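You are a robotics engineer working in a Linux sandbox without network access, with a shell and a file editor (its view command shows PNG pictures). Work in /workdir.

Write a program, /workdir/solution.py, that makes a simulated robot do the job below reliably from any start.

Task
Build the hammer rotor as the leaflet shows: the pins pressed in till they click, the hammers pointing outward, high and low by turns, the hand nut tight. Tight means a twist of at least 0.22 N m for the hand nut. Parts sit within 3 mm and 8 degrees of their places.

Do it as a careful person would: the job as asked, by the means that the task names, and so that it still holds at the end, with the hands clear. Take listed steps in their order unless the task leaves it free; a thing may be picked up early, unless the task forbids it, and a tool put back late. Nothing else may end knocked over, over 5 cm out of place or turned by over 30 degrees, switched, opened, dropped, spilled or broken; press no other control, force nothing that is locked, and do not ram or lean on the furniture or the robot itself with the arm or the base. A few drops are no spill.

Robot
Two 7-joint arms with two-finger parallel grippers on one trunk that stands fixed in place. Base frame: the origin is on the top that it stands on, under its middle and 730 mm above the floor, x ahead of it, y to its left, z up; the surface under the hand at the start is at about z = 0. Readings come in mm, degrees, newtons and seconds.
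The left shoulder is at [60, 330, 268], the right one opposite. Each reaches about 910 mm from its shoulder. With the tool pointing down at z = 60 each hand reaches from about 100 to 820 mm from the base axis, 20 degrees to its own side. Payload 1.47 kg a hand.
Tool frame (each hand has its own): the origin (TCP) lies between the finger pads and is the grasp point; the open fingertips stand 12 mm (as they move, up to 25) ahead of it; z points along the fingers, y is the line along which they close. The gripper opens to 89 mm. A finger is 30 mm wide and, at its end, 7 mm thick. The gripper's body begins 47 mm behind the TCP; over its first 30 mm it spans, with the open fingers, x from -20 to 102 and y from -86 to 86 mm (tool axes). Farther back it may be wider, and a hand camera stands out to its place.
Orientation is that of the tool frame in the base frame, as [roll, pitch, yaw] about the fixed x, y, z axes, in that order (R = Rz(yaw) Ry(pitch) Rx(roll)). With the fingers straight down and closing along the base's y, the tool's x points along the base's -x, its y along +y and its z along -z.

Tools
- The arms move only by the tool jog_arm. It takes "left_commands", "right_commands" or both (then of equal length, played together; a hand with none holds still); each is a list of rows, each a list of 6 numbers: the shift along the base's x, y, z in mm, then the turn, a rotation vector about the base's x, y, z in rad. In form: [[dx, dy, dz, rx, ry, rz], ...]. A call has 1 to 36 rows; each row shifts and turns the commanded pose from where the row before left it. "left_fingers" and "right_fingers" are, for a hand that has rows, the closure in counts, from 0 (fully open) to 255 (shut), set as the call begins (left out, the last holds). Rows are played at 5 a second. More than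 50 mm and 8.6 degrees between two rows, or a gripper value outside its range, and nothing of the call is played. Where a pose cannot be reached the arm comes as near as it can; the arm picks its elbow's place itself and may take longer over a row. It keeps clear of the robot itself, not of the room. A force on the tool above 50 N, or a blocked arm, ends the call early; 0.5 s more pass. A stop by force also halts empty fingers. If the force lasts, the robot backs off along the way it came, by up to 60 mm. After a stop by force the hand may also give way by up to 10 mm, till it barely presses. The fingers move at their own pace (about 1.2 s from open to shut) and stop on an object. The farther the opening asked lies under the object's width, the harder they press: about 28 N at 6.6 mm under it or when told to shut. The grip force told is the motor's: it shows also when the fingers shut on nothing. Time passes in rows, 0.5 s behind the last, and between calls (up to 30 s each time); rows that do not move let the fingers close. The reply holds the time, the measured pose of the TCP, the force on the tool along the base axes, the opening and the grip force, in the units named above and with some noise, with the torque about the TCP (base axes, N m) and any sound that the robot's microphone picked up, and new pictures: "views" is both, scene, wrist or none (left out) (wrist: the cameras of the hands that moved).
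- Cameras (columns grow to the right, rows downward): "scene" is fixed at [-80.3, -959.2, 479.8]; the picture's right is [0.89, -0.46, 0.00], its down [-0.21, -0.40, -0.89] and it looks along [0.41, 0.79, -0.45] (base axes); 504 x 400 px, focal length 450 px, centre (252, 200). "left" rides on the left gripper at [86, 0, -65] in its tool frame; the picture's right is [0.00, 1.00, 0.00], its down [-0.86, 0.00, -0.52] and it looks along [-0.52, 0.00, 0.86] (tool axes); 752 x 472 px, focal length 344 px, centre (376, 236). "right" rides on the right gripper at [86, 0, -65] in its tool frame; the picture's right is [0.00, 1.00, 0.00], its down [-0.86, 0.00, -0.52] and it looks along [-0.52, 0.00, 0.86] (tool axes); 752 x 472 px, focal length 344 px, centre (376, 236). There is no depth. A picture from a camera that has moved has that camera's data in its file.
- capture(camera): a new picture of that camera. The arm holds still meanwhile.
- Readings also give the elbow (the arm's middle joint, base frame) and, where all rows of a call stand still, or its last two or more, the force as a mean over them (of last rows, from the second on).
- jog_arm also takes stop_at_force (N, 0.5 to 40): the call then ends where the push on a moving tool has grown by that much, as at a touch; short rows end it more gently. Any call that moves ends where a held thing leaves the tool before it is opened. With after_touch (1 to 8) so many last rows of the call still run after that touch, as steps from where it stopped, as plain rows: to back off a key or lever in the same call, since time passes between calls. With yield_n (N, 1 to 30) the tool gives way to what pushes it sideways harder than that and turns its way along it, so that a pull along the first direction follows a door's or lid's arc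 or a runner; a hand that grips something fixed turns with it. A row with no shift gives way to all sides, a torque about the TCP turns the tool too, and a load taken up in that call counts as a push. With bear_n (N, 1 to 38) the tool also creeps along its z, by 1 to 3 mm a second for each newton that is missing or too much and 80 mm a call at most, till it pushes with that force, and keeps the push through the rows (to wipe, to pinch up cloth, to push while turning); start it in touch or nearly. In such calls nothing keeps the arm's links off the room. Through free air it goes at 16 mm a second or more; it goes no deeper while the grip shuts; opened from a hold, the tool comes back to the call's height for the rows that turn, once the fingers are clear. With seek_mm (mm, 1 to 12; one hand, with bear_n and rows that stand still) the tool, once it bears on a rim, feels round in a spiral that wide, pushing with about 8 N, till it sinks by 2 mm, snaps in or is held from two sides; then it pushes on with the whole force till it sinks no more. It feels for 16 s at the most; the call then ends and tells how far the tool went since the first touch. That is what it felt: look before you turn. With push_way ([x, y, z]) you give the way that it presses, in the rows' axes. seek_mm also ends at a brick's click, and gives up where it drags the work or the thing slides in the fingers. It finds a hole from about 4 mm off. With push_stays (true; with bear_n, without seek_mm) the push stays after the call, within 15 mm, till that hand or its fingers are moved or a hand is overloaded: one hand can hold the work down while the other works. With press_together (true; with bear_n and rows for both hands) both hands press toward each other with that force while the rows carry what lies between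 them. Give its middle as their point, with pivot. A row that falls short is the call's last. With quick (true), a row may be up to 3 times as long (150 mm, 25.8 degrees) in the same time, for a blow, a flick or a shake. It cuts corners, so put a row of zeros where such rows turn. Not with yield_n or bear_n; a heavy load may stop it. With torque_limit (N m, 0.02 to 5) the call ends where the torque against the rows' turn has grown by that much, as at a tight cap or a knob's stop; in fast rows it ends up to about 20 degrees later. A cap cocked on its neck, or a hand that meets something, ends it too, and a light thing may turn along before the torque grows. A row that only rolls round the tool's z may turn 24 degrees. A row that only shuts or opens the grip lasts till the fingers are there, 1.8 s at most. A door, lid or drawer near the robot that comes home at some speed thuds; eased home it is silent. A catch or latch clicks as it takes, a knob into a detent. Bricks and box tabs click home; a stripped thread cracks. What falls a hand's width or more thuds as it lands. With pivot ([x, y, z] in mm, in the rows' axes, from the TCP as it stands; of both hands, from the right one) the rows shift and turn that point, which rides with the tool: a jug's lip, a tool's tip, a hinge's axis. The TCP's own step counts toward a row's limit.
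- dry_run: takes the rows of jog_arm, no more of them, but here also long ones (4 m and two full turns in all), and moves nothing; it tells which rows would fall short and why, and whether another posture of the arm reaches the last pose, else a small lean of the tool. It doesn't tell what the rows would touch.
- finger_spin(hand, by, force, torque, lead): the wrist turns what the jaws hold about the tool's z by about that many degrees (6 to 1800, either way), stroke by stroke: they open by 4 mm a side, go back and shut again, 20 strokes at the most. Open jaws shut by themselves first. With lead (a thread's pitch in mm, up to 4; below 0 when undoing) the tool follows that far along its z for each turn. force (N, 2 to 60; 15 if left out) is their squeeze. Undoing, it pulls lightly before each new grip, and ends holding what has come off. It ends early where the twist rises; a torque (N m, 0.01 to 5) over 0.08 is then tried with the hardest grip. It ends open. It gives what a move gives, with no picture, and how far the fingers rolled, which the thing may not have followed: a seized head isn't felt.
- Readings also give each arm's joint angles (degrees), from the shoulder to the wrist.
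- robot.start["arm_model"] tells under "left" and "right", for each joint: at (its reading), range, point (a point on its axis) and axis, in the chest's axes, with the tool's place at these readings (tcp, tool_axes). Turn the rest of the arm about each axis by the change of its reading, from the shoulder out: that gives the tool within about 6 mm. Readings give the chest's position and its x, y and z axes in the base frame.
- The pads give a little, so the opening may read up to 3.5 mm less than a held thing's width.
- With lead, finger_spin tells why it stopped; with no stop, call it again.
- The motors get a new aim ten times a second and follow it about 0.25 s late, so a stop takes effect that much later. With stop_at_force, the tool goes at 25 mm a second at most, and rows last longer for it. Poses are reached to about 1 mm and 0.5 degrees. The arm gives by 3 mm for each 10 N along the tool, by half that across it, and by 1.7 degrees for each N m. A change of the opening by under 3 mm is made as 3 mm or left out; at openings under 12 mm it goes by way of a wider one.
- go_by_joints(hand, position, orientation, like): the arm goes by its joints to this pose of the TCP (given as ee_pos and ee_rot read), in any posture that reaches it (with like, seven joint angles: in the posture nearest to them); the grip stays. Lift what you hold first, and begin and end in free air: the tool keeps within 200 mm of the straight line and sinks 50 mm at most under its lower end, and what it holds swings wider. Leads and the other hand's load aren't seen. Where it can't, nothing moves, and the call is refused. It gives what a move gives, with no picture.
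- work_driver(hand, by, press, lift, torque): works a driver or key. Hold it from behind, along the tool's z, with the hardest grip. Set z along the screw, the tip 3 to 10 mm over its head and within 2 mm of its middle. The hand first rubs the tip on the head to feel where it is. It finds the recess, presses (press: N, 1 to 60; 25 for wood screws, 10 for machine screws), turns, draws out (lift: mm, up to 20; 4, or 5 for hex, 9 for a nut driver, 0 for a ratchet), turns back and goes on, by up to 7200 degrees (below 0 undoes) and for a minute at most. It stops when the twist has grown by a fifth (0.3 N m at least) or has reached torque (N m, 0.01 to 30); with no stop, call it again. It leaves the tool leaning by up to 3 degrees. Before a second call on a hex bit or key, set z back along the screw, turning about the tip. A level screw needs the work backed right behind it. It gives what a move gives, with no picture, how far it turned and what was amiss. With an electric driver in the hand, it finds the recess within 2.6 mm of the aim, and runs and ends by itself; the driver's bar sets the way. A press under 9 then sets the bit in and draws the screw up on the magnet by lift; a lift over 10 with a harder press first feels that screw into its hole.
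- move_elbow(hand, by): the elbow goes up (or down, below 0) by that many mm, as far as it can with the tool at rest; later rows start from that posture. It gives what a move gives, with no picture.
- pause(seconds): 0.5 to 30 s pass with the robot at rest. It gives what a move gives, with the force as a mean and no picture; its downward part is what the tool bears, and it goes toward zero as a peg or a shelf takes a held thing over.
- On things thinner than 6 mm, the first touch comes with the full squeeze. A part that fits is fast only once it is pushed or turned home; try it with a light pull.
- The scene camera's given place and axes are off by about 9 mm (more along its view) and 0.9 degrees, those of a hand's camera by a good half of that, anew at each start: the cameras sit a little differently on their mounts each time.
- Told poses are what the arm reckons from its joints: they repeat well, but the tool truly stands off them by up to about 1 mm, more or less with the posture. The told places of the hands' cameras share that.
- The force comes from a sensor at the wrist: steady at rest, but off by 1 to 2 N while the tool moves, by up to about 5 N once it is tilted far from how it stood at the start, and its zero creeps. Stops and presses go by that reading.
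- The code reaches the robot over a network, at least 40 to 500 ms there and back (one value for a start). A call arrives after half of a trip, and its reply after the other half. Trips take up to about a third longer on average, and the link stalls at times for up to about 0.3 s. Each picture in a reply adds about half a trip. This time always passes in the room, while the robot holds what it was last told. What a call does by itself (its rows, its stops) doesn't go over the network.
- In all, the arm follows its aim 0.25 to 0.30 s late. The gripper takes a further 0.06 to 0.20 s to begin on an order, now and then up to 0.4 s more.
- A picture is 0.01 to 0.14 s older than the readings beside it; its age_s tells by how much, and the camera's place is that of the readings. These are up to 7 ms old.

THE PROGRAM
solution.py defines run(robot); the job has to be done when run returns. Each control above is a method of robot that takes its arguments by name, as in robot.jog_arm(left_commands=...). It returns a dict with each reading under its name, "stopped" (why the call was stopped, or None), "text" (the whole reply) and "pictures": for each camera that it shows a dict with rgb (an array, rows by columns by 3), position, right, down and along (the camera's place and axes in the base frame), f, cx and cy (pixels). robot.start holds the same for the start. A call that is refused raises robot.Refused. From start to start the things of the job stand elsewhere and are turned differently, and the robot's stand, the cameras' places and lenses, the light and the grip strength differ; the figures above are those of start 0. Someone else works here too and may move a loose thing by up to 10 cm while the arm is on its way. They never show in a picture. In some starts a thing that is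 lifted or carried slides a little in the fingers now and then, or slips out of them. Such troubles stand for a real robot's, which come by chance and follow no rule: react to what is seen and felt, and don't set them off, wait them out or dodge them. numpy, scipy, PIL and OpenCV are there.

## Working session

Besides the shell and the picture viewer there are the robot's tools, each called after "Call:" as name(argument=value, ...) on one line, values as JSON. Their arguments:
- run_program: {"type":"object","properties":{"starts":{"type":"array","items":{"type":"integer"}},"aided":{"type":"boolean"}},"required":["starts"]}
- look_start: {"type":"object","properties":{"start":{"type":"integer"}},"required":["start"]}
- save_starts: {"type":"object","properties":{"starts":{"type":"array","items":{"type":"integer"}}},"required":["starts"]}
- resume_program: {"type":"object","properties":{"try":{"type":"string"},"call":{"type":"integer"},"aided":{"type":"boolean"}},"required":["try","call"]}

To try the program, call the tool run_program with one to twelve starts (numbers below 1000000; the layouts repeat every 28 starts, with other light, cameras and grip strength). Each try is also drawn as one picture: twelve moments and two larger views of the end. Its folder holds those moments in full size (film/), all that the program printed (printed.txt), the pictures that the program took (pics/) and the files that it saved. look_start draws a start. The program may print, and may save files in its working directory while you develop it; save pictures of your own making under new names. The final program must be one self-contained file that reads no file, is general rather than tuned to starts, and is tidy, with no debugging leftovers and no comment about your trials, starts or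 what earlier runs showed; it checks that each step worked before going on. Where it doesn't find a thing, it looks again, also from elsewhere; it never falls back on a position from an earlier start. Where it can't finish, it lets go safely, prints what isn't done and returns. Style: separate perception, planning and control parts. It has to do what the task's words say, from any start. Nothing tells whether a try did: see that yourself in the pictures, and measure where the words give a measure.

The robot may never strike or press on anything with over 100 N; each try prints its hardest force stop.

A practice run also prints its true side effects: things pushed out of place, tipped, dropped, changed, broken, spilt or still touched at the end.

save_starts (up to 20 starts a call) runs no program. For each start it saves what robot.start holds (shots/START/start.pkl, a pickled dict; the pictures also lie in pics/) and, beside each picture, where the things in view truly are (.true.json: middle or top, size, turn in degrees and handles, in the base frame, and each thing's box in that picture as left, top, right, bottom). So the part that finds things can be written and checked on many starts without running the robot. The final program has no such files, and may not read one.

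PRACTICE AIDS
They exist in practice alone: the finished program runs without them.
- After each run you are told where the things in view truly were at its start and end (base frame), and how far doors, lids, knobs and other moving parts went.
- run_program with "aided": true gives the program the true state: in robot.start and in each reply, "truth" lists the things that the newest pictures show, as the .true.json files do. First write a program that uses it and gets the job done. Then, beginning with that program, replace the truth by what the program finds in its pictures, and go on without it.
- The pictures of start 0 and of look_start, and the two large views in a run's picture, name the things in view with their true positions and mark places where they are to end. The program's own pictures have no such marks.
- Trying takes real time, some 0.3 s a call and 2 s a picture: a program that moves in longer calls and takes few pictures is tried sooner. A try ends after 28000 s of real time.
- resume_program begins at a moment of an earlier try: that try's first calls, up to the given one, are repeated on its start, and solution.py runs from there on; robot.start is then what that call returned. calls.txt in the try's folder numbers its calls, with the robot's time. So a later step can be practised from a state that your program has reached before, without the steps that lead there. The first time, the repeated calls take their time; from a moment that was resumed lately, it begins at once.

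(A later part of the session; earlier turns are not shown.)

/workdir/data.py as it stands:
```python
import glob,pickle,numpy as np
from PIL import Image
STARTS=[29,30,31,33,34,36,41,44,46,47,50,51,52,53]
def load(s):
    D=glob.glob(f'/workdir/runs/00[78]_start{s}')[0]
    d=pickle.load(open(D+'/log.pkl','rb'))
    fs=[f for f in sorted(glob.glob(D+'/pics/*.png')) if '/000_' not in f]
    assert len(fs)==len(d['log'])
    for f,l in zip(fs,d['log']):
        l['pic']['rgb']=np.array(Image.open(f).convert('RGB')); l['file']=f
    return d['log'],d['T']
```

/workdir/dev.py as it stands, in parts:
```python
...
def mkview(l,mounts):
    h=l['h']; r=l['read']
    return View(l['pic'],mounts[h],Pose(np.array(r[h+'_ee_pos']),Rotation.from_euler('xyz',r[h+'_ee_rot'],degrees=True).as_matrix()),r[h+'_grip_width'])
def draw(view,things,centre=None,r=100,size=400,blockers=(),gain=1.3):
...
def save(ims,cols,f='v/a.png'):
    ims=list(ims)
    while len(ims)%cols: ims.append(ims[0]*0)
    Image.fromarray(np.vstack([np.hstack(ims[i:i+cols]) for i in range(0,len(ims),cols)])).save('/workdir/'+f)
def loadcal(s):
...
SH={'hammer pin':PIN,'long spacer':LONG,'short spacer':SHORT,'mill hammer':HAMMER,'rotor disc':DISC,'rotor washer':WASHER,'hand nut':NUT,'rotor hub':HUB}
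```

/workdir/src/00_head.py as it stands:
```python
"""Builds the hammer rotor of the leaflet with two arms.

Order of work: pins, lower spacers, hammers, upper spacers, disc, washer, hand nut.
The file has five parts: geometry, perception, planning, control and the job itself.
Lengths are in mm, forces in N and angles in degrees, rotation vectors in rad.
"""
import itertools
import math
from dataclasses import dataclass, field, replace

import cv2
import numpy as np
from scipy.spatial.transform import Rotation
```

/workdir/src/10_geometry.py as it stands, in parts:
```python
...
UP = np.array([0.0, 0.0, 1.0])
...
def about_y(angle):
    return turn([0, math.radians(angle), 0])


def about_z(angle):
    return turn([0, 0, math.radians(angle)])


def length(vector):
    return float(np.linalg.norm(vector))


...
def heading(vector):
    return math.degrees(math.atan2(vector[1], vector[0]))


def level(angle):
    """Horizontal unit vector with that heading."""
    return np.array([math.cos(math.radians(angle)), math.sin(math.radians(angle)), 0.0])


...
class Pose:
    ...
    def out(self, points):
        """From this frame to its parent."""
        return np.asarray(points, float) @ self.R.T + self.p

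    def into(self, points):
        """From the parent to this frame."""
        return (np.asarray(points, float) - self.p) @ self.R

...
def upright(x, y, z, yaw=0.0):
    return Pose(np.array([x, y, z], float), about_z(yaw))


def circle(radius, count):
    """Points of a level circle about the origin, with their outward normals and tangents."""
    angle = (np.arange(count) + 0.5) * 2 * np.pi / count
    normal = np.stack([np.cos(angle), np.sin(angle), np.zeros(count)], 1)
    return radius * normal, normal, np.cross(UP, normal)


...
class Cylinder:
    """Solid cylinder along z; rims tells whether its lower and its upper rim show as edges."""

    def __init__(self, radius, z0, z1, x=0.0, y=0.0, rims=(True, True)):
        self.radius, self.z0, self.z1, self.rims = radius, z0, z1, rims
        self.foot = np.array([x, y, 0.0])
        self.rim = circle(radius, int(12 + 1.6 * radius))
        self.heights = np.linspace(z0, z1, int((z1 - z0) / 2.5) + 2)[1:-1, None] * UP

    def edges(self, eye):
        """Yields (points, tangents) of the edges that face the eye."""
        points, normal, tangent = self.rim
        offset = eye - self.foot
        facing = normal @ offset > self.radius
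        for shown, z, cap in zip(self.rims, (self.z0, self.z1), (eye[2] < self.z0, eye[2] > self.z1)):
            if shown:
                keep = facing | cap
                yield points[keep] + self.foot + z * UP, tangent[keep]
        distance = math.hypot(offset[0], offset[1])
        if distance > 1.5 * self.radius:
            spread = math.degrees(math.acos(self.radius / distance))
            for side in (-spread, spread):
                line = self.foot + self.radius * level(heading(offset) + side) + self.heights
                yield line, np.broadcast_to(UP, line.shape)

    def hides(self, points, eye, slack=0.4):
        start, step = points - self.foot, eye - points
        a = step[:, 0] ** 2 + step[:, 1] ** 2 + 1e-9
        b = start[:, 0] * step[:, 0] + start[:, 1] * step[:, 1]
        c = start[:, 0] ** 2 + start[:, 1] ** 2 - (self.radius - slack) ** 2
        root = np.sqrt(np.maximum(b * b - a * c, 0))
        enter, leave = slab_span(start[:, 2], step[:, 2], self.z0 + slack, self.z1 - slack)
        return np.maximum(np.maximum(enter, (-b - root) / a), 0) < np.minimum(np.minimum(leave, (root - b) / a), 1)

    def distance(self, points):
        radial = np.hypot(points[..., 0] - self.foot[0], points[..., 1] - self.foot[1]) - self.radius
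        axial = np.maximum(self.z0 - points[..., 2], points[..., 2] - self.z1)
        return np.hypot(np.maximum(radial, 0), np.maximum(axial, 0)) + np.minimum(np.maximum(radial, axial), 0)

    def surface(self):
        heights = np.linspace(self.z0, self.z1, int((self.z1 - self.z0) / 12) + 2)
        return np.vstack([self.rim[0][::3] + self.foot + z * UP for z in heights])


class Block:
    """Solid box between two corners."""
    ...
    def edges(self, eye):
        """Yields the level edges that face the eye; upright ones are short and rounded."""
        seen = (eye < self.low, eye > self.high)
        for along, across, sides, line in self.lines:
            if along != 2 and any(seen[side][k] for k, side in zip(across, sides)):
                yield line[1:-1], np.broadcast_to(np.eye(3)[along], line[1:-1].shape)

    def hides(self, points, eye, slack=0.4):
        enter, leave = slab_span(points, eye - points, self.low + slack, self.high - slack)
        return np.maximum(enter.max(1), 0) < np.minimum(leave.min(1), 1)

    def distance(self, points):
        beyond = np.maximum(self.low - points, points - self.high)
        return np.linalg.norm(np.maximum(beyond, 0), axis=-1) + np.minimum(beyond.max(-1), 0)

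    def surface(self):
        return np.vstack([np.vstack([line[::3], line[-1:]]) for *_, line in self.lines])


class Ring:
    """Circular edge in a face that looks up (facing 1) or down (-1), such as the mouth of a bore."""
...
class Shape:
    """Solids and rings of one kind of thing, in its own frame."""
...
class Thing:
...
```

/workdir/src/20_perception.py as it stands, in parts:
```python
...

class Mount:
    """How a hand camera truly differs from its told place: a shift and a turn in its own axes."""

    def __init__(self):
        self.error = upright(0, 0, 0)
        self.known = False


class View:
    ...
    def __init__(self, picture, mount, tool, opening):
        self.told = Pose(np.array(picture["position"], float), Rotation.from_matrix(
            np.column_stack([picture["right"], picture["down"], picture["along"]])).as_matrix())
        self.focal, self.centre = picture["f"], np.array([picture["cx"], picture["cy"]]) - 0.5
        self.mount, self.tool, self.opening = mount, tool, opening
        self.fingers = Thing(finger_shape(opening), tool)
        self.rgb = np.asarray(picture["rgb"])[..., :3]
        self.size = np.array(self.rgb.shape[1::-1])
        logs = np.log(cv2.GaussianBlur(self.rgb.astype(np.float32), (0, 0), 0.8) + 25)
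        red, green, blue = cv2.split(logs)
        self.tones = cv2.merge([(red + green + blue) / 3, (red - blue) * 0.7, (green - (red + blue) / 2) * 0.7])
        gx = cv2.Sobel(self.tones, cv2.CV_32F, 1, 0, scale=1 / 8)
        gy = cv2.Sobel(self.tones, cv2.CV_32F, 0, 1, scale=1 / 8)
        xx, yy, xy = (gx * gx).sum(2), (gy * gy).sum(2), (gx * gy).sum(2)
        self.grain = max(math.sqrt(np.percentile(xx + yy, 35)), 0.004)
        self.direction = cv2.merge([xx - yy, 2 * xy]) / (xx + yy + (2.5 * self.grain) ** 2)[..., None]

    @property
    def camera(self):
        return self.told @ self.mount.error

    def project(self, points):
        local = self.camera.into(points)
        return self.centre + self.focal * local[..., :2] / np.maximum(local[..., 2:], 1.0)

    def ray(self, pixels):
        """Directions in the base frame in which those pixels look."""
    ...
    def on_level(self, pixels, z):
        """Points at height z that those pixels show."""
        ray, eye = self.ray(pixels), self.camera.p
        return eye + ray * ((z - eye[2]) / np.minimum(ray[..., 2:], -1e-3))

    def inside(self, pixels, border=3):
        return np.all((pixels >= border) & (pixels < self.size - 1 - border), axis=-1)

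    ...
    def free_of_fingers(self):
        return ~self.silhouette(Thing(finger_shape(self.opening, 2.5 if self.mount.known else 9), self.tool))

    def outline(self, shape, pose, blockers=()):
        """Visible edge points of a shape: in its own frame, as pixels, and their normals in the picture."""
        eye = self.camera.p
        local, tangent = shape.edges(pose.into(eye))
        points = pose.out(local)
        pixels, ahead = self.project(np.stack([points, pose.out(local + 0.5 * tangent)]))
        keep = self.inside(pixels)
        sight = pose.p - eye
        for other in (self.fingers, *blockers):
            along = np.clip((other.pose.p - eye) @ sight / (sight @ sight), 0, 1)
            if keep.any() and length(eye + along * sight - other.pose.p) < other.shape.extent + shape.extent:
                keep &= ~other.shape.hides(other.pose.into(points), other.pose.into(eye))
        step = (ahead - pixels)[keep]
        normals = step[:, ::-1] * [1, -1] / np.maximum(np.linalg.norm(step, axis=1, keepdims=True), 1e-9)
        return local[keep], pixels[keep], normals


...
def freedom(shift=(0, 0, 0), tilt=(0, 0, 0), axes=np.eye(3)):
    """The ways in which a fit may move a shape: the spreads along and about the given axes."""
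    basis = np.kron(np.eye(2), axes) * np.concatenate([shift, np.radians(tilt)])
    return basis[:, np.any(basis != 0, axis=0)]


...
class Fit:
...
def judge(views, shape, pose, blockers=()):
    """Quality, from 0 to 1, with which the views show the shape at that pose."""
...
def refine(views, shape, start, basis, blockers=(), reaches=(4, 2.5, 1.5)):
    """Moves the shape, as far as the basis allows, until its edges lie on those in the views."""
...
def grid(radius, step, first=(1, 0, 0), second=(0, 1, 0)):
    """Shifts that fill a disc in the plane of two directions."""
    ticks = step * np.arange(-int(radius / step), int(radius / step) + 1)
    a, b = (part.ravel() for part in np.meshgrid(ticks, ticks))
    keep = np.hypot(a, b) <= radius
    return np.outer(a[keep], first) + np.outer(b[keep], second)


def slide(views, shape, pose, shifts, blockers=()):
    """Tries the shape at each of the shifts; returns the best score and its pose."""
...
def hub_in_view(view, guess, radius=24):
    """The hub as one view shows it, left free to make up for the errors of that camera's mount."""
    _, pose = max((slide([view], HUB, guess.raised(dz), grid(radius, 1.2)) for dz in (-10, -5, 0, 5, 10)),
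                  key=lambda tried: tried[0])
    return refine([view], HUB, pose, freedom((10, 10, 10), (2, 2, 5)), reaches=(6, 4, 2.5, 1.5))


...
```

View /workdir/v/a.png

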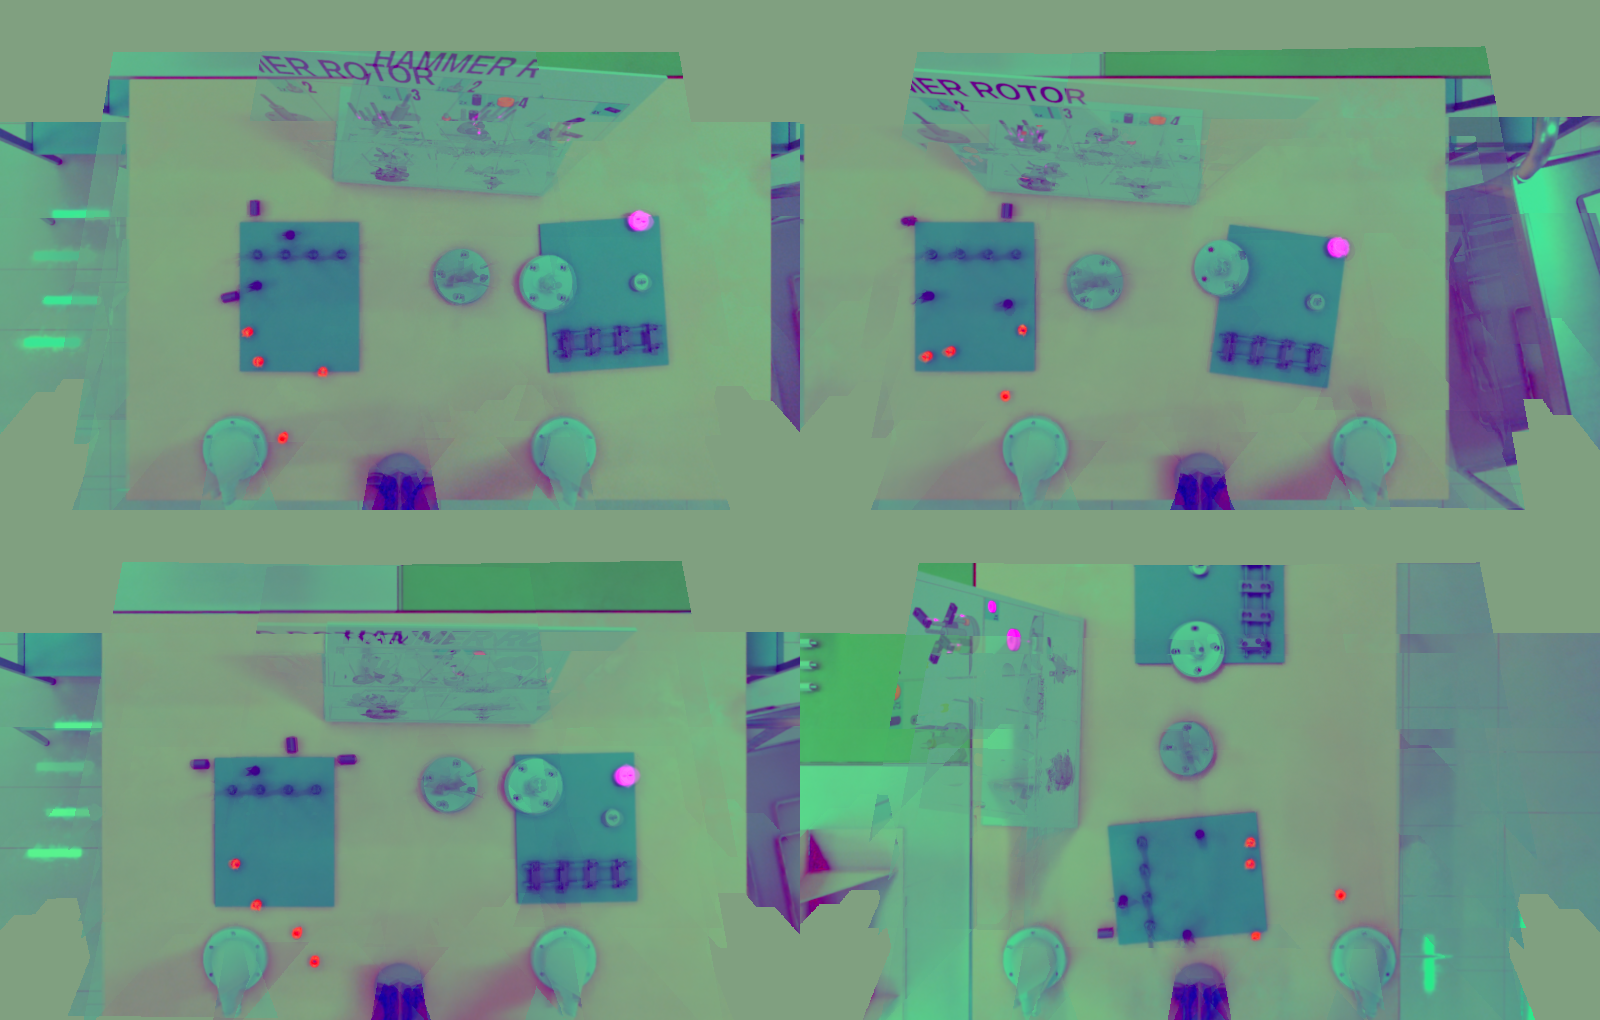

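```bash
cd /workdir; cat > src/15_shapes.py <<'E'
def mouths(radius, half_height, x=0.0):
    return [Ring(radius, side * half_height, side, x) for side in (1, -1)]


PIN_CIRCLE = 42.0
FLANGE_TOP = 18.0
BOSS_TOP = 67.0
SHAFT_TOP = 106.6
BOARD_TOP = 8.0
RAIL_TOP = 15.0
HAMMER_HOLE = 18.0
HOLES = [PIN_CIRCLE * level(90 * k) for k in range(4)]
SOCKET_PLACES = [(84.0, y) for y in (-84.0, -28.0, 28.0, 84.0)]

# The hub and the boards have their origin on the table, the loose parts in their middle.
HUB = Shape("rotor hub",
            [Cylinder(55, 0, FLANGE_TOP, rims=(False, True)), Cylinder(15, FLANGE_TOP, BOSS_TOP),
             Cylinder(5, BOSS_TOP, SHAFT_TOP, rims=(False, False))],
            [Ring(6.0, FLANGE_TOP, 1, x, y) for x, y, _ in HOLES] + [Ring(3.8, SHAFT_TOP)])
PIN = Shape("pin", [Cylinder(4.9, -32.8, 32.8), Cylinder(3.3, -35, 35, rims=None)], mouths(3.3, 35))
LONG = Shape("long spacer", [Cylinder(9.75, -14.6, 14.6), Cylinder(9, -15, 15, rims=None)], mouths(5.4, 14.6))
SHORT = Shape("short spacer", [Cylinder(9.75, -4.6, 4.6), Cylinder(9, -5, 5, rims=None)], mouths(5.4, 4.6))
HAMMER = Shape("hammer", [Block((-29, -11, -4), (29, 11, 4))],
               mouths(5.8, 4, HAMMER_HOLE) + mouths(5.8, 4, -HAMMER_HOLE))
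DISC = Shape("rotor disc", [Cylinder(17.7, -2, 12), Cylinder(55, -12, -2)],
             [Ring(5.5, 12)] + [Ring(6.7, -2, 1, x, y) for x, y, _ in HOLES])
WASHER = Shape("washer", [Cylinder(16.8, -2, 2)], mouths(5.6, 2))
NUT = Shape("hand nut", [Cylinder(19.9, -3, 8), Cylinder(13, -8, -3, rims=None)], [Ring(5.1, 8)])
PART_COUNTS = {DISC: 1, HAMMER: 4, WASHER: 1, NUT: 1, PIN: 4, SHORT: 4, LONG: 4}

BOARD = Shape("board", [Block((-148, -118, 0), (148, 118, BOARD_TOP))])
SOCKETS = Shape("sockets", [Cylinder(10.5, BOARD_TOP, 23.8, x, y) for x, y in SOCKET_PLACES],
                [Ring(6.1, 23.8, 1, x, y) for x, y in SOCKET_PLACES])
RAILS = Shape("rails", [Block((x - 3, -108, BOARD_TOP), (x + 3, 108, RAIL_TOP)) for x in (-107.5, -72.5)])
PEDESTAL = Shape("pedestal", [Cylinder(12, BOARD_TOP, RAIL_TOP, 20, -70)])
LEAFLET_WIDTH, LEAFLET_LEAN = 416.0, 32.0
LEAFLET = Shape("leaflet", [Block((0, -LEAFLET_WIDTH / 2, 0), (200, LEAFLET_WIDTH / 2, 316))])


E
python3 - <<'E'
s=open('/workdir/src/10_geometry.py').read()
s=s.replace('''rims tells whether its lower and its upper rim show as edges."""''','''rims tells whether its lower and upper rim show (None: no edge shows)."""''')
s=s.replace('''        points, normal, tangent = self.rim
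''','''        if self.rims is None:
            return
        points, normal, tangent = self.rim
''').replace("slack=0.4","slack=0.5")
open('/workdir/src/10_geometry.py','w').write(s)
s=open('/workdir/src/00_head.py').read()
s=s.replace("replace\n","replace\nfrom functools import cached_property\n")
open('/workdir/src/00_head.py','w').write(s)
s=open('/workdir/src/20_perception.py').read()
s=s.replace('''    def outline(self''','''    @cached_property
    def colours(self):
        """Lightness, warmth and greenness as logarithms, with the table top at zero."""
        red, green, blue = cv2.split(np.log(cv2.GaussianBlur(self.rgb.astype(np.float32), (0, 0), 1.0) + 4))
        colours = cv2.merge([(red + green + blue) / 3, red - blue, green - (red + blue) / 2])
        seen = colours[::3, ::3][self.free_of_fingers()[::3, ::3]]
        seen = seen[seen[:, 0] > np.median(seen[:, 0]) - 0.6]
        low, high = np.percentile(seen[:, 1], [72, 92])
        return colours - np.median(seen[(seen[:, 1] >= low) & (seen[:, 1] <= high)], 0)

    def outline(self''')
open('/workdir/src/20_perception.py','w').write(s)
E
cat > src/25_find.py <<'E'
FLAT = freedom((4, 4, 0), (0, 0, 5))
FREE = freedom((4, 4, 4), (15, 15, 15))


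def correlate(image, kernel):
    return cv2.filter2D(image.astype(np.float32), -1, kernel.astype(np.float32), borderType=cv2.BORDER_CONSTANT)


class Survey:
    """Several views, laid over each other on a rectangle of the table."""

    def __init__(self, views, low, high):
        self.views, self.low, self.high = views, np.array(low, float), np.array(high, float)
        self.free = [view.free_of_fingers().astype(np.float32) for view in views]
        self.edge_maps = {}

    def cells(self, step, z):
        x, y = np.meshgrid(*(np.arange(a, b, step) for a, b in zip(self.low, self.high)), indexing="ij")
        return np.stack([x, y, np.full_like(x, z)], -1)

    def layers(self, step, z, image_of):
        """Yields each view with its image as seen from above at height z, and where that is valid."""
        rows, columns = self.cells(step, z).shape[:2]
        for view, free in zip(self.views, self.free):
            camera = view.camera
            lens = np.array([[view.focal, 0, view.centre[0]], [0, view.focal, view.centre[1]], [0, 0, 1]])
            warp = lens @ camera.R.T @ np.column_stack([(0, step, 0), (step, 0, 0), (*self.low, z) - camera.p])
            image, valid = (cv2.warpPerspective(source, warp, (columns, rows), flags=cv2.INTER_LINEAR | cv2.WARP_INVERSE_MAP)
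                            for source in (image_of(view), free))
            ahead = np.add.outer(warp[2, 1] * np.arange(rows), warp[2, 0] * np.arange(columns)) + warp[2, 2] > 0
            yield view, image, cv2.erode(((valid > 0.99) & ahead).astype(np.uint8), np.ones((3, 3))) > 0

    @cached_property
    def colour_layers(self):
        return np.stack([np.where(valid[..., None], image, np.nan)
                         for _, image, valid in self.layers(2, BOARD_TOP, lambda view: view.colours)])

    @cached_property
    def colours(self):
        """The median colour of each 2 mm cell; NaN where no view shows it."""
        count = np.isfinite(self.colour_layers).sum(0, keepdims=True)
        ranked = np.sort(self.colour_layers, 0)
        return sum(np.take_along_axis(ranked, np.maximum(rank, 0), 0)[0] for rank in ((count - 1) // 2, count // 2)) / 2

    @staticmethod
    def is_table(colours):
        return (np.abs(colours[..., 1]) < 0.09) & (np.abs(colours[..., 2]) < 0.06) & (colours[..., 0] > -0.9)

    def is_bare(self, point, radius):
        """Whether nothing but table top shows round that point."""
        near = np.linalg.norm(self.cells(2, 0)[..., :2] - point[:2], axis=-1) < radius
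        return self.is_table(self.colours)[near].sum() > 0.97 * math.pi * radius ** 2 / 4

    def edge_map(self, z):
        """Mean edge direction of the views at height z, in 1.25 mm cells."""
        if z not in self.edge_maps:
            total = count = 0
            for view, image, valid in self.layers(1.25, z, lambda view: view.tones):
                total = total + edge_directions(image, view.grain)[0] * valid[..., None]
                count = count + valid
            self.edge_maps[z] = total / (count + 0.5)[..., None]
        return self.edge_maps[z]

    def peaks(self, scores, step, count, apart):
        """Yields (score, layer, position) of the highest peaks in a stack of score maps."""
        best, layer = scores.max(0), scores.argmax(0)
        for _ in range(count):
            cell = np.unravel_index(best.argmax(), best.shape)
            yield best[cell], layer[cell], self.low + step * np.array(cell)
            cv2.circle(best, (int(cell[1]), int(cell[0])), int(apart / step), -1.0, -1)

    def outline_peaks(self, shape, rest, yaws, count):
        """Poses at which the edges that the shape shows from above are found best."""
        local, tangents = shape.edges(rest.into(rest.p + 1e5 * UP))
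        heights = rest.out(local)[:, 2]
        z = round(float(np.sort(heights)[len(heights) // 2]))
        keep, half = np.abs(heights - z) < 2, int(shape.extent / 1.25) + 2
        scores = []
        for yaw in yaws:
            R = about_z(yaw) @ rest.R
            cells = tuple(((local[keep] @ R.T)[:, :2] / 1.25 + half).round().astype(int).T)
            tx, ty, _ = (tangents[keep] @ R.T).T
            kernels = np.zeros((2, 2 * half + 1, 2 * half + 1))
            np.add.at(kernels[0], cells, (tx * tx - ty * ty) / len(tx))
            np.add.at(kernels[1], cells, -2 * tx * ty / len(tx))
            scores.append(sum(correlate(self.edge_map(z)[..., k], kernels[k]) for k in (0, 1)))
        return [Pose(np.array([*place, rest.p[2]]), about_z(yaws[layer]) @ rest.R)
                for score, layer, place in self.peaks(np.stack(scores), 1.25, count, 20) if score > 0.2]

    def colour_spots(self, shape):
        """Middles of the patches that have the colour of a brass or black spacer or of the red nut."""
        light, warm, green = cv2.split(np.nan_to_num(self.colours))
        if shape is LONG:
            around = cv2.medianBlur(np.clip(160 + 50 * light, 0, 255).astype(np.uint8), 31) / 50 - 3.2
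            mask = (light < around - 0.3) & (light < -0.4) & (warm < 0.05)
        else:
            mask = (warm > 0.15) & ((green < -0.2) if shape is NUT else (green > -0.15))
        mask = cv2.morphologyEx(mask.astype(np.uint8), cv2.MORPH_CLOSE, np.ones((3, 3)))
        mask = cv2.morphologyEx(mask, cv2.MORPH_OPEN, np.ones((3, 3) if shape is LONG else (1, 1)))
        _, _, stats, middles = cv2.connectedComponentsWithStats(mask)
        return [self.low + 2 * middle[::-1] for area, middle in zip(stats[1:, 4], middles[1:]) if 15 <= area <= 700]

    def best_rectangle(self, regions, yaws, count, apart):
        """Poses at which each (mask, x0, x1, y0, y1) of the regions is filled best by its mask."""
        half = int(max(math.hypot(max(map(abs, r[1:3])), max(map(abs, r[3:]))) for r in regions) / 4) + 1
        ticks = 4.0 * np.arange(-half, half + 1)
        cells = np.stack([*np.meshgrid(ticks, ticks, indexing="ij"), np.zeros((len(ticks),) * 2)], -1)
        scores = []
        for yaw in yaws:
            x, y, _ = np.moveaxis(cells @ about_z(yaw), -1, 0)
            score = 1
            for mask, x0, x1, y0, y1 in regions:
                kernel = (x >= x0) & (x <= x1) & (y >= y0) & (y <= y1)
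                score = score * correlate(mask[::2, ::2], kernel / kernel.sum())
            scores.append(score)
        return [(score, upright(*place, 0, yaws[layer]))
                for score, layer, place in self.peaks(np.stack(scores), 4, count, apart)]

    def views_of(self, point, blockers=(), most=5):
        """The nearest views in which the point is in plain sight."""
        seeing = []
        for view, free in zip(self.views, self.free):
            pixel, eye = view.project(point), view.camera.p
            if (view.inside(pixel, 12) and free[int(pixel[1]), int(pixel[0])]
                    and not any(thing.shape.hides(thing.pose.into([point]), thing.pose.into(eye))[0]
                                for thing in blockers if thing.shape is LEAFLET)):
                seeing.append(view)
        return sorted(seeing, key=lambda view: length(view.camera.p - point))[:most]


def find_hub(survey):
    """Rough pose of the bare hub from single views, so that the cameras need not be calibrated."""
    best = Fit(None, 0.55)
    for view in survey.views:
        middle = view.on_level(view.centre, 0)[:2]
        alone = Survey([view], middle - 420, middle + 420)
        for pose in alone.outline_peaks(HUB, upright(0, 0, 0), range(0, 90, 5), 2):
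            fit = hub_in_view(view, pose, 10)
            if fit.points > 200 and fit.quality > best.quality:
                best = fit
    return best.pose


def find_boards(survey):
    """The two grey boards with their sockets, rails and pedestal."""
    unseen = 0.4 * np.isnan(survey.colours[..., 0])
    grey, table = (survey.colours[..., 1] < -0.18) + unseen, survey.is_table(survey.colours) + unseen
    x, y = BOARD.solids[0].high[:2]
    regions = [(grey, -x, x, -y, y)] * 2 + [(table, x, x + 16, -y, y), (table, -x - 16, -x, -y, y),
                                            (table, -x, x, y, y + 16), (table, -x, x, -y - 16, -y)]
    things = []
    for score, pose in survey.best_rectangle(regions, range(0, 180, 3), 2, 200):
        if score < 0.08:
            continue
        views = survey.views_of(pose.p, most=6)
        pose = refine(views, BOARD, pose, FLAT, reaches=(7, 4, 2.5, 1.5)).pose
        shape, pose = max(itertools.product((SOCKETS, RAILS), (pose, pose @ upright(0, 0, 0, 180))),
                          key=lambda choice: judge(views, *choice).quality)
        things += [Thing(BOARD, pose), Thing(shape, pose)] + [Thing(PEDESTAL, pose)] * (shape is RAILS)
    return things


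def find_leaflet(survey):
    """The leaflet's stand: a straight foot with table before it and at both its ends."""
    shows_table = survey.is_table(survey.colour_layers)
    table = shows_table.any(0)
    paper = (survey.colours[..., 1] < -0.08) & ~table
    w = LEAFLET_WIDTH / 2
    regions = [(paper, 4, 40, -w, -w / 3), (paper, 4, 40, -w / 3, w / 3), (paper, 4, 40, w / 3, w),
               (table, -20, 4, -w, w), (table, 4, 40, w, w + 28), (table, 4, 40, -w - 28, -w)]
    (score, foot), = survey.best_rectangle(regions, range(0, 360, 3), 1, 1)
    return [Thing(LEAFLET, Pose(foot.p, foot.R @ about_y(LEAFLET_LEAN)))] if score > 0.15 else []


def support_height(point, fixtures):
    """Height of the table or board under a point."""
    on_board = any(thing.distance(np.array([point[0], point[1], 4.0])) < 0 for thing in fixtures if thing.shape is BOARD)
    return BOARD_TOP * on_board


def resting_poses(shape, place, fixtures):
    """The ways in which a round part may rest about there: on end, on its side, leaning on a board's edge."""
    ring = np.array([*place, 0]) + 20 * circle(1, 24)[0]
    heights = np.array([support_height(point, fixtures) for point in ring])
    for z in set(heights):
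        yield upright(*place, z - shape.bottom)
        for yaw in range(0, 360 if shape is NUT else 180, 15):
            yield Pose(np.array([*place, z + shape.solids[0].radius]), about_z(yaw) @ about_y(90))
    if len(set(heights)) > 1:
        downhill = heading((heights.mean() - heights) @ ring)
        for tilt, z in {SHORT: ((26, 9.3), (38, 10)), LONG: ((-72, 15),), NUT: ((18, 13),)}[shape]:
            yield Pose(np.array([*place, z]), about_z(downhill) @ about_y(tilt))


def settle(views, shape, pose, blockers):
    """Fits a part freely, and sets it level on its support if it stands so."""
    fit = refine(views, shape, pose, FREE, blockers, (3, 2, 1.5))
    foot = fit.pose.p[2] + shape.bottom
    support = min((0.0, BOARD_TOP, RAIL_TOP), key=lambda z: abs(z - foot))
    if fit.pose.tilt < 14 and abs(support - foot) < 3:
        flat = refine(views, shape, upright(*fit.pose.p[:2], support - shape.bottom, fit.pose.yaw),
                      FLAT, blockers, (2, 1.5))
        if flat.quality > fit.quality - 0.05:
            return flat
    return fit


def first_guesses(survey, shape, fixtures, thorough):
    """Yields groups of poses; each group holds the ways in which one part may lie at one place."""
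    if shape in (SHORT, LONG, NUT):
        for place in survey.colour_spots(shape):
            yield list(resting_poses(shape, place, fixtures))
        return
    if shape is PIN:
        for rack in (thing for thing in fixtures if thing.shape is SOCKETS):
            yield from ([rack.pose @ upright(x, y, BOARD_TOP - PIN.bottom)] for x, y in SOCKET_PLACES)
    usual = {DISC: [BOARD_TOP], HAMMER: [RAIL_TOP], WASHER: [RAIL_TOP], PIN: []}[shape]
    yaws = {DISC: range(0, 90, 5), HAMMER: range(0, 180, 5), WASHER: [0], PIN: range(0, 180, 4)}[shape]
    for z in {0.0, BOARD_TOP, *usual} if thorough else usual:
        rest = Pose((z + 5) * UP, about_y(90)) if shape is PIN else upright(0, 0, z - shape.bottom)
        yield from ([pose] for pose in survey.outline_peaks(shape, rest, yaws, PART_COUNTS[shape] + 3))


def overlaps(thing, others):
    """Whether the thing would stick deep in one of the others."""
    points = np.vstack([thing.surface(), thing.pose.p])
    return any(other.distance(points).min() < -3.0 or thing.distance(other.pose.p) < -1.0 for other in others)


def find_parts(survey, shape, fixtures, others, wanted, thorough=False):
    """Up to so many parts of one shape that the survey shows, apart from the things already known."""
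    blockers, fits = fixtures + others, []
    for poses in first_guesses(survey, shape, fixtures, thorough):
        views = survey.views_of(poses[0].p, fixtures)
        if len(views) < 2:
            continue
        shifts = grid(10 if len(poses) > 1 else 3, 1.25)
        tried = sorted((slide(views, shape, pose, shifts) for pose in poses), key=lambda result: -result[0])
        fits += [settle(views, shape, pose, blockers) for score, pose in tried[:3] if score > 0.2]
    found = []
    for fit in sorted(fits, key=lambda fit: -fit.quality * fit.points / (fit.points + 20)):
        part = Thing(shape, fit.pose); part.q = fit.quality
        if len(found) < wanted and fit.quality > 0.3 and fit.points > 50 and not overlaps(part, blockers + found):
            found.append(part)
    return found


E
python3 - <<'E'
s=open('/workdir/src/20_perception.py').read()
a=s.index("        gx = cv2.Sobel(self.tones"); b=s.index("    @property\n    def camera")
s=s[:a]+"        self.direction, self.grain = edge_directions(self.tones)\n\n"+s[b:]
s=s.replace('''class Mount:''','''def edge_directions(image, grain=None):
    """Doubled-angle gradient directions, near 1 long on edges and near 0 on grain; and that grain."""
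    gx = cv2.Sobel(image, cv2.CV_32F, 1, 0, scale=1 / 8)
    gy = cv2.Sobel(image, cv2.CV_32F, 0, 1, scale=1 / 8)
    xx, yy, xy = (cv2.transform(product, np.ones((1, 3))) for product in (gx * gx, gy * gy, gx * gy))
    grain = grain or max(math.sqrt(np.percentile((xx + yy)[::3, ::3], 35)), 0.004)
    norm = xx + yy + (2.5 * grain) ** 2
    return cv2.merge([(xx - yy) / norm, 2 * xy / norm]), grain


class Mount:''')
open('/workdir/src/20_perception.py','w').write(s)
E
cat > t5.py <<'E'
from dev import *
import json
for s in map(int,sys.argv[1:]):
    L,T=loadcal(s)
    for c in ('scene','left','right'): T+=json.load(open(f'shots/{s%28}/pics/000_{c}.true.json'))['things']
    T+=[t for l in L for t in l['truth']]
    M={h:Mount() for h in('left','right')}
    t0=time.time(); hp=find_hub(Survey([mkview(l,M) for l in L if l['tag']=='survey'],(0,-800),(960,800))); t1=time.time()
    sv=Survey([l['v'] for l in L if l['tag']=='survey'],(0,-800),(960,800))
    fx=find_boards(sv); t2=time.time(); fx+=find_leaflet(sv); t3=time.time()
    print(s,'hub',(hp.p-T[0]['centre'])[:2].round(),[(f.shape.name[:4],f.pose.p[:2].round().tolist(),round(f.pose.yaw)) for f in fx if f.shape not in (BOARD,PEDESTAL)])
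    oth=[Thing(HUB,hp)]; out=''
    for sh,n in PART_COUNTS.items():
        F=find_parts(sv,sh,fx,oth,n+1); oth+=F[:n]
        e=[]
        for f in F[:n]:
            c=[t for t in T if SH.get(t['name']) is sh and length(f.pose.p-t['centre'])<25]
            e.append((length(f.pose.p-c[0]['centre']),abs(f.pose.tilt-c[0]['tilt'])) if c else (np.nan,np.nan))
        e=np.array(e+[(0,0)])
        out+=' %s%d q%.2f%s e%.1f/%d%s|'%(sh.name.split()[-1][:3] if 'spacer' not in sh.name else sh.name[:2],len(F[:n]),min([f.q for f in F[:n]]+[1]),'(%.2f)'%F[n].q if len(F)>n else '',*np.nanmax(e,0),'?'*int(np.isnan(e[:,0]).sum()))
    print('  ',out,'t',np.diff([t0,t1,t2,t3,time.time()]).round())
    pickle.dump([(t.shape.name,t.pose.p,t.pose.R) for t in fx+oth],open(f'v/world{s}.pkl','wb'))
    if s==30: save([draw(sv.views[i],fx+oth,size=752) for i in (2,3,7,8)],2)
E
export OMP_NUM_THREADS=1 OPENBLAS_NUM_THREADS=1; (python3 t5.py 30 31 33 34 36 41 29 > v/o1 2>&1 &  python3 t5.py 44 46 47 50 51 52 53 > v/o2 2>&1; wait); cat v/o1 v/o2
```

```text
30 hub [ 0. -6.] [('sock', [366.0, 199.0], 0), ('rail', [370.0, -411.0], 3), ('leaf', [580.0, -80.0], -3)]
    dis1 q0.69 e0.6/0| ham4 q0.65(0.43) e0.6/0| was1 q0.83(0.38) e0.4/0| nut1 q0.84 e0.0/0?| pin0 q1.00 e0.0/0| sh4 q0.72(0.53) e0.7/0| lo4 q0.64 e0.6/0| t [16.  4.  6. 18.]
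31 hub [-11.  -6.] [('rail', [321.0, -350.0], 5), ('sock', [366.0, 249.0], 0), ('leaf', [564.0, -88.0], -9)]
    dis1 q0.73 e0.5/0| ham4 q0.68(0.38) e1.0/0| was1 q0.83(0.40) e0.4/0| nut1 q0.88 e0.0/0?| pin0 q1.00 e0.0/0| sh4 q0.59(0.49) e0.4/1| lo4 q0.69(0.36) e0.6/2| t [14.  3.  6. 18.]
33 hub [  10. -158.] [('rail', [329.0, -562.0], 10), ('sock', [367.0, 49.0], 0), ('leaf', [568.0, -260.0], 3)]
    dis1 q0.76(0.44) e1.3/0| ham4 q0.35(0.30) e23.6/0| was1 q0.72(0.37) e0.8/0| nut1 q0.87 e0.0/0?| pin0 q1.00 e0.0/0| sh4 q0.62(0.51) e0.5/2| lo4 q0.70 e0.8/0| t [15.  4.  6. 18.]
34 hub [ 6. -0.] [('sock', [366.0, 449.0], 0), ('rail', [347.0, -159.0], -8), ('leaf', [560.0, 216.0], -3)]
    dis1 q0.63 e1.2/0| ham4 q0.64(0.42) e0.9/0| was1 q0.79(0.40) e0.7/0| nut1 q0.82 e0.0/0?| pin0 q1.00 e0.0/0| sh4 q0.76 e0.4/0| lo4 q0.67(0.35) e0.4/0| t [14.  4.  7. 19.]
36 hub [0. 7.] [('sock', [366.0, 151.0], 1), ('rail', [378.0, -455.0], 4), ('leaf', [576.0, -148.0], 3)]
    dis1 q0.56 e0.7/0| ham4 q0.55(0.38) e2.2/2| was1 q0.69(0.36) e1.0/0| nut1 q0.75 e0.0/0?| pin0 q1.00 e0.0/0| sh4 q0.64(0.54) e0.8/3| lo2 q0.66 e0.9/0| t [12.  4.  7. 20.]
41 hub [-6. -1.] [('sock', [366.0, 251.0], 0), ('rail', [359.0, -371.0], -12), ('leaf', [560.0, -152.0], -3)]
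    dis1 q0.35 e1.2/0| ham4 q0.37 e3.4/8| was1 q0.45(0.30) e4.5/0| nut1 q0.40 e0.0/0?| pin0 q1.00 e0.0/0| sh4 q0.41(0.34) e7.8/77| lo4 q0.33 e8.8/89| t [16.  4.  6. 19.]
29 hub [-4. -0.] [('sock', [366.0, 250.0], 0), ('rail', [333.0, -354.0], 2), ('leaf', [544.0, -68.0], -3)]
    dis1 q0.59 e0.9/0| ham4 q0.58(0.39) e0.7/0| was1 q0.80 e0.8/0| nut1 q0.82 e0.5/0| pin0 q1.00 e0.0/0| sh4 q0.55(0.53) e1.3/1| lo4 q0.76 e0.2/0| t [14.  4.  6. 19.]
44 hub [ 3. -4.] [('sock', [366.0, 50.0], 0), ('rail', [328.0, -572.0], 0), ('leaf', [572.0, -244.0], 3)]
    dis1 q0.53 e0.3/0| ham4 q0.43(0.36) e24.4/1| was1 q0.66(0.33) e1.6/3| nut1 q0.75 e0.0/0?| pin0 q1.00 e0.0/0| sh4 q0.39(0.32) e2.0/49| lo4 q0.64 e1.6/0| t [16.  4.  6. 16.]
46 hub [3. 2.] [('sock', [366.0, 251.0], 0), ('rail', [346.0, -351.0], 1), ('leaf', [556.0, -28.0], 3)]
    dis1 q0.56(0.52) e0.9/0| ham4 q0.53(0.31) e2.2/1| was1 q0.75(0.31) e1.5/0| nut1 q0.78 e0.0/0?| pin0 q1.00 e0.0/0| sh4 q0.52(0.39) e2.7/3| lo4 q0.57 e2.3/1| t [14.  3.  5. 15.]
47 hub [3. 4.] [('sock', [316.0, 249.0], 0), ('rail', [324.0, -355.0], 1), ('leaf', [532.0, -60.0], -3)]
    dis1 q0.59 e0.9/0| ham4 q0.55(0.34) e0.9/0| was1 q0.80(0.44) e0.4/0| nut1 q0.74 e0.0/0?| pin0 q1.00 e0.0/0| sh4 q0.36 e5.9/87| lo4 q0.62 e0.9/1| t [14.  3.  6. 17.]
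50 hub [ 6. -6.] [('sock', [367.0, 249.0], 0), ('rail', [328.0, -374.0], 3), ('leaf', [564.0, -60.0], 3)]
    dis1 q0.66 e1.1/0| ham4 q0.64(0.39) e1.4/0| was1 q0.83(0.41) e1.4/0| nut1 q0.85 e0.0/0?| pin0 q1.00 e0.0/0| sh4 q0.56(0.36) e0.5/0| lo4 q0.71 e0.8/0| t [15.  4.  6. 21.]
51 hub [ 5. -3.] [('sock', [361.0, 156.0], -8), ('rail', [345.0, -473.0], 16), ('leaf', [564.0, -88.0], -3)]
    dis1 q0.64 e0.5/0| ham4 q0.63(0.44) e1.2/0| was1 q0.81(0.33) e0.3/0| nut1 q0.84 e0.0/0?| pin0 q1.00 e0.0/0| sh4 q0.53(0.40) e1.0/2| lo2 q0.75 e0.6/0| t [12.  4.  5. 20.]
52 hub [1. 6.] [('sock', [366.0, 151.0], 0), ('rail', [347.0, -458.0], 0), ('leaf', [568.0, -248.0], -6)]
    dis1 q0.71 e0.9/0| ham4 q0.61(0.40) e1.0/0| was1 q0.81(0.46) e0.6/0| nut1 q0.81 e0.0/0?| pin0 q1.00 e0.0/0| sh4 q0.76 e0.8/0| lo4 q0.68(0.35) e0.6/1| t [13.  3.  6. 19.]
53 hub [6. 1.] [('sock', [223.0, 24.0], 95), ('rail', [741.0, -19.0], 90), ('leaf', [532.0, 240.0], 87)]
    dis1 q0.61 e0.5/0| ham4 q0.43(0.35) e1.3/14?| was1 q0.33(0.31) e0.0/0?| nut0 q1.00 e0.0/0| pin0 q1.00 e0.0/0| sh4 q0.38 e5.0/38| lo4 q0.63(0.42) e0.8/2| t [14.  4.  6. 17.]
```

View /workdir/v/a.png

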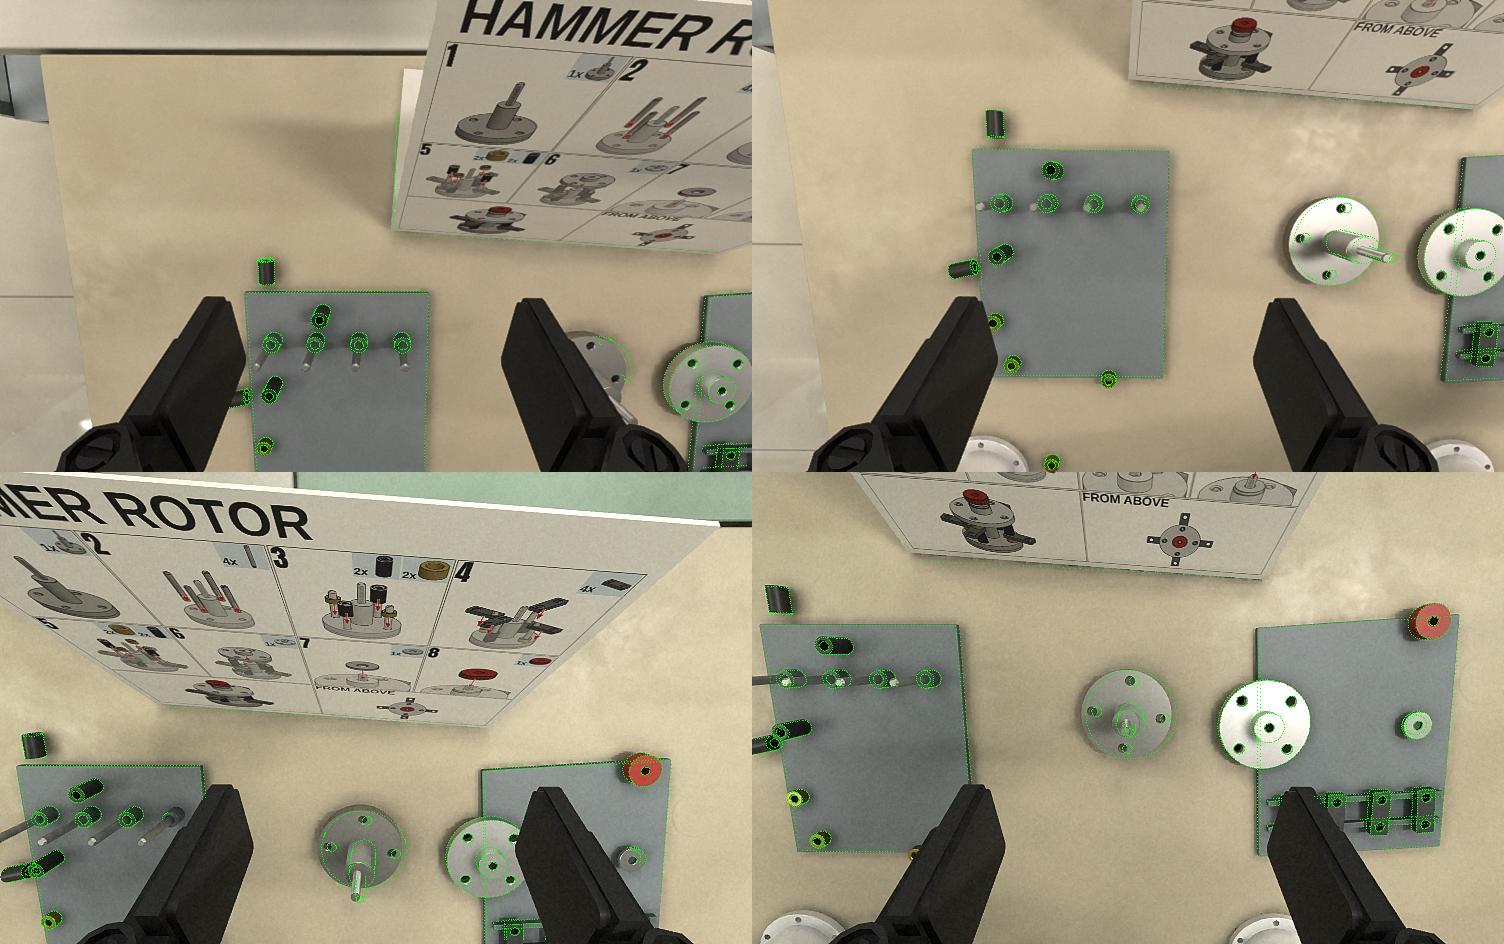

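```bash
cd /workdir; cat >> dev.py <<'E'
def world(s):
    N={v.name:v for v in globals().values() if isinstance(v,Shape)}
    return [Thing(N[n],Pose(p,R)) for n,p,R in pickle.load(open(f'/workdir/v/world{s}.pkl','rb'))]
E
cat > t6.py <<'E'
from dev import *
for s in (30,36,51):
    L,T=loadcal(s); W=world(s); vs=[l['v'] for l in L if l['tag']=='survey']
    lf=[t for t in W if t.shape is LEAFLET][0]
    res=[]
    for lean in (16,20,24,28):
      for ln in (270,280,290,300,310):
        for w in (410,420):
            sh=Shape('',[Block((0,-w/2,0),(ln,w/2,1))])
            p=Pose(lf.pose.p,lf.pose.R@about_y(-32)@about_y(lean-90))
            f=refine(vs,sh,p,FLAT,reaches=(8,4,2)); res.append((round(f.quality,2),lean,ln,w,f.pose.p-p.p))
    print(sorted(res,key=lambda r:-r[0])[:3])
    sv=Survey(vs,(0,-800),(960,800)); light=np.nan_to_num(sv.colours[...,0])
    around = cv2.medianBlur(np.clip(160 + 50 * light, 0, 255).astype(np.uint8), 31) / 50 - 3.2
    sp=sv.colour_spots(LONG)
    for t in T:
        if t['name']=='long spacer':
            i,j=((np.array(t['centre'][:2])-sv.low)/2).astype(int); print(t['centre'],np.percentile((light-around)[i-3:i+4,j-3:j+4],[10,50,90]),around[i,j].round(2),min(length(p-t['centre'][:2]) for p in sp), len(sv.views_of(np.array(t['centre']),W)))
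E
python3 t6.py
```

```text
[(0.51, 28, 280, 410, array([ 2.59, -1.57,  0.  ])), (0.5, 28, 310, 410, array([ 2.74, -1.62,  0.  ])), (0.49, 28, 280, 420, array([3.  , 1.73, 0.  ]))]
[388.0, 284.0, 23.0] [-1.23 -1.21 -1.04] -0.4 3.765438756551445 5
[543.0, 289.0, 10.0] [-1.21 -0.81 -0.69] -0.2 0.45218946100286583 5
[365.0, 338.0, 10.0] [-1.03 -0.82 -0.66] -0.28 0.43255668757174004 5
[489.0, 218.0, 23.0] [-1.37 -1.18 -1.04] -0.42 2.125 5
[(0.44, 28, 280, 410, array([ 1.84, -0.41,  0.  ])), (0.39, 28, 310, 410, array([ 1.53, -0.13,  0.  ])), (0.37, 28, 270, 410, array([ 3.13, -0.34,  0.  ]))]
[500.0, 234.0, 23.0] [-1.43 -1.09 -0.88] -0.42 19.7182985506509 5
[517.0, 297.0, 10.0] [-1.2  -0.93 -0.81] -0.14 0.5569476604898792 5
[400.0, 146.0, 23.0] [-1.38 -1.3  -1.09] -0.4 4.512606320789936 5
[513.0, 194.0, 23.0] [-1.3  -1.12 -0.89] -0.36 22.346695855269342 5
[(0.45, 28, 280, 410, array([1.32, 0.22, 0.  ])), (0.45, 28, 280, 420, array([1.56, 3.54, 0.  ])), (0.44, 28, 310, 420, array([1.7 , 3.66, 0.  ]))]
[316.0, 222.0, 23.0] [-1.29 -1.17 -1.08] -0.44 19.842801896683472 5
[320.0, 178.0, 23.0] [-1.32 -1.25 -1.13] -0.44 24.510768991909487 5
[395.0, 224.0, 23.0] [-1.32 -1.21 -1.  ] -0.4 2.6843165900383315 5
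[468.0, 108.0, 23.0] [-1.2  -1.04 -0.85] -0.56 0.9224609780664423 5
```

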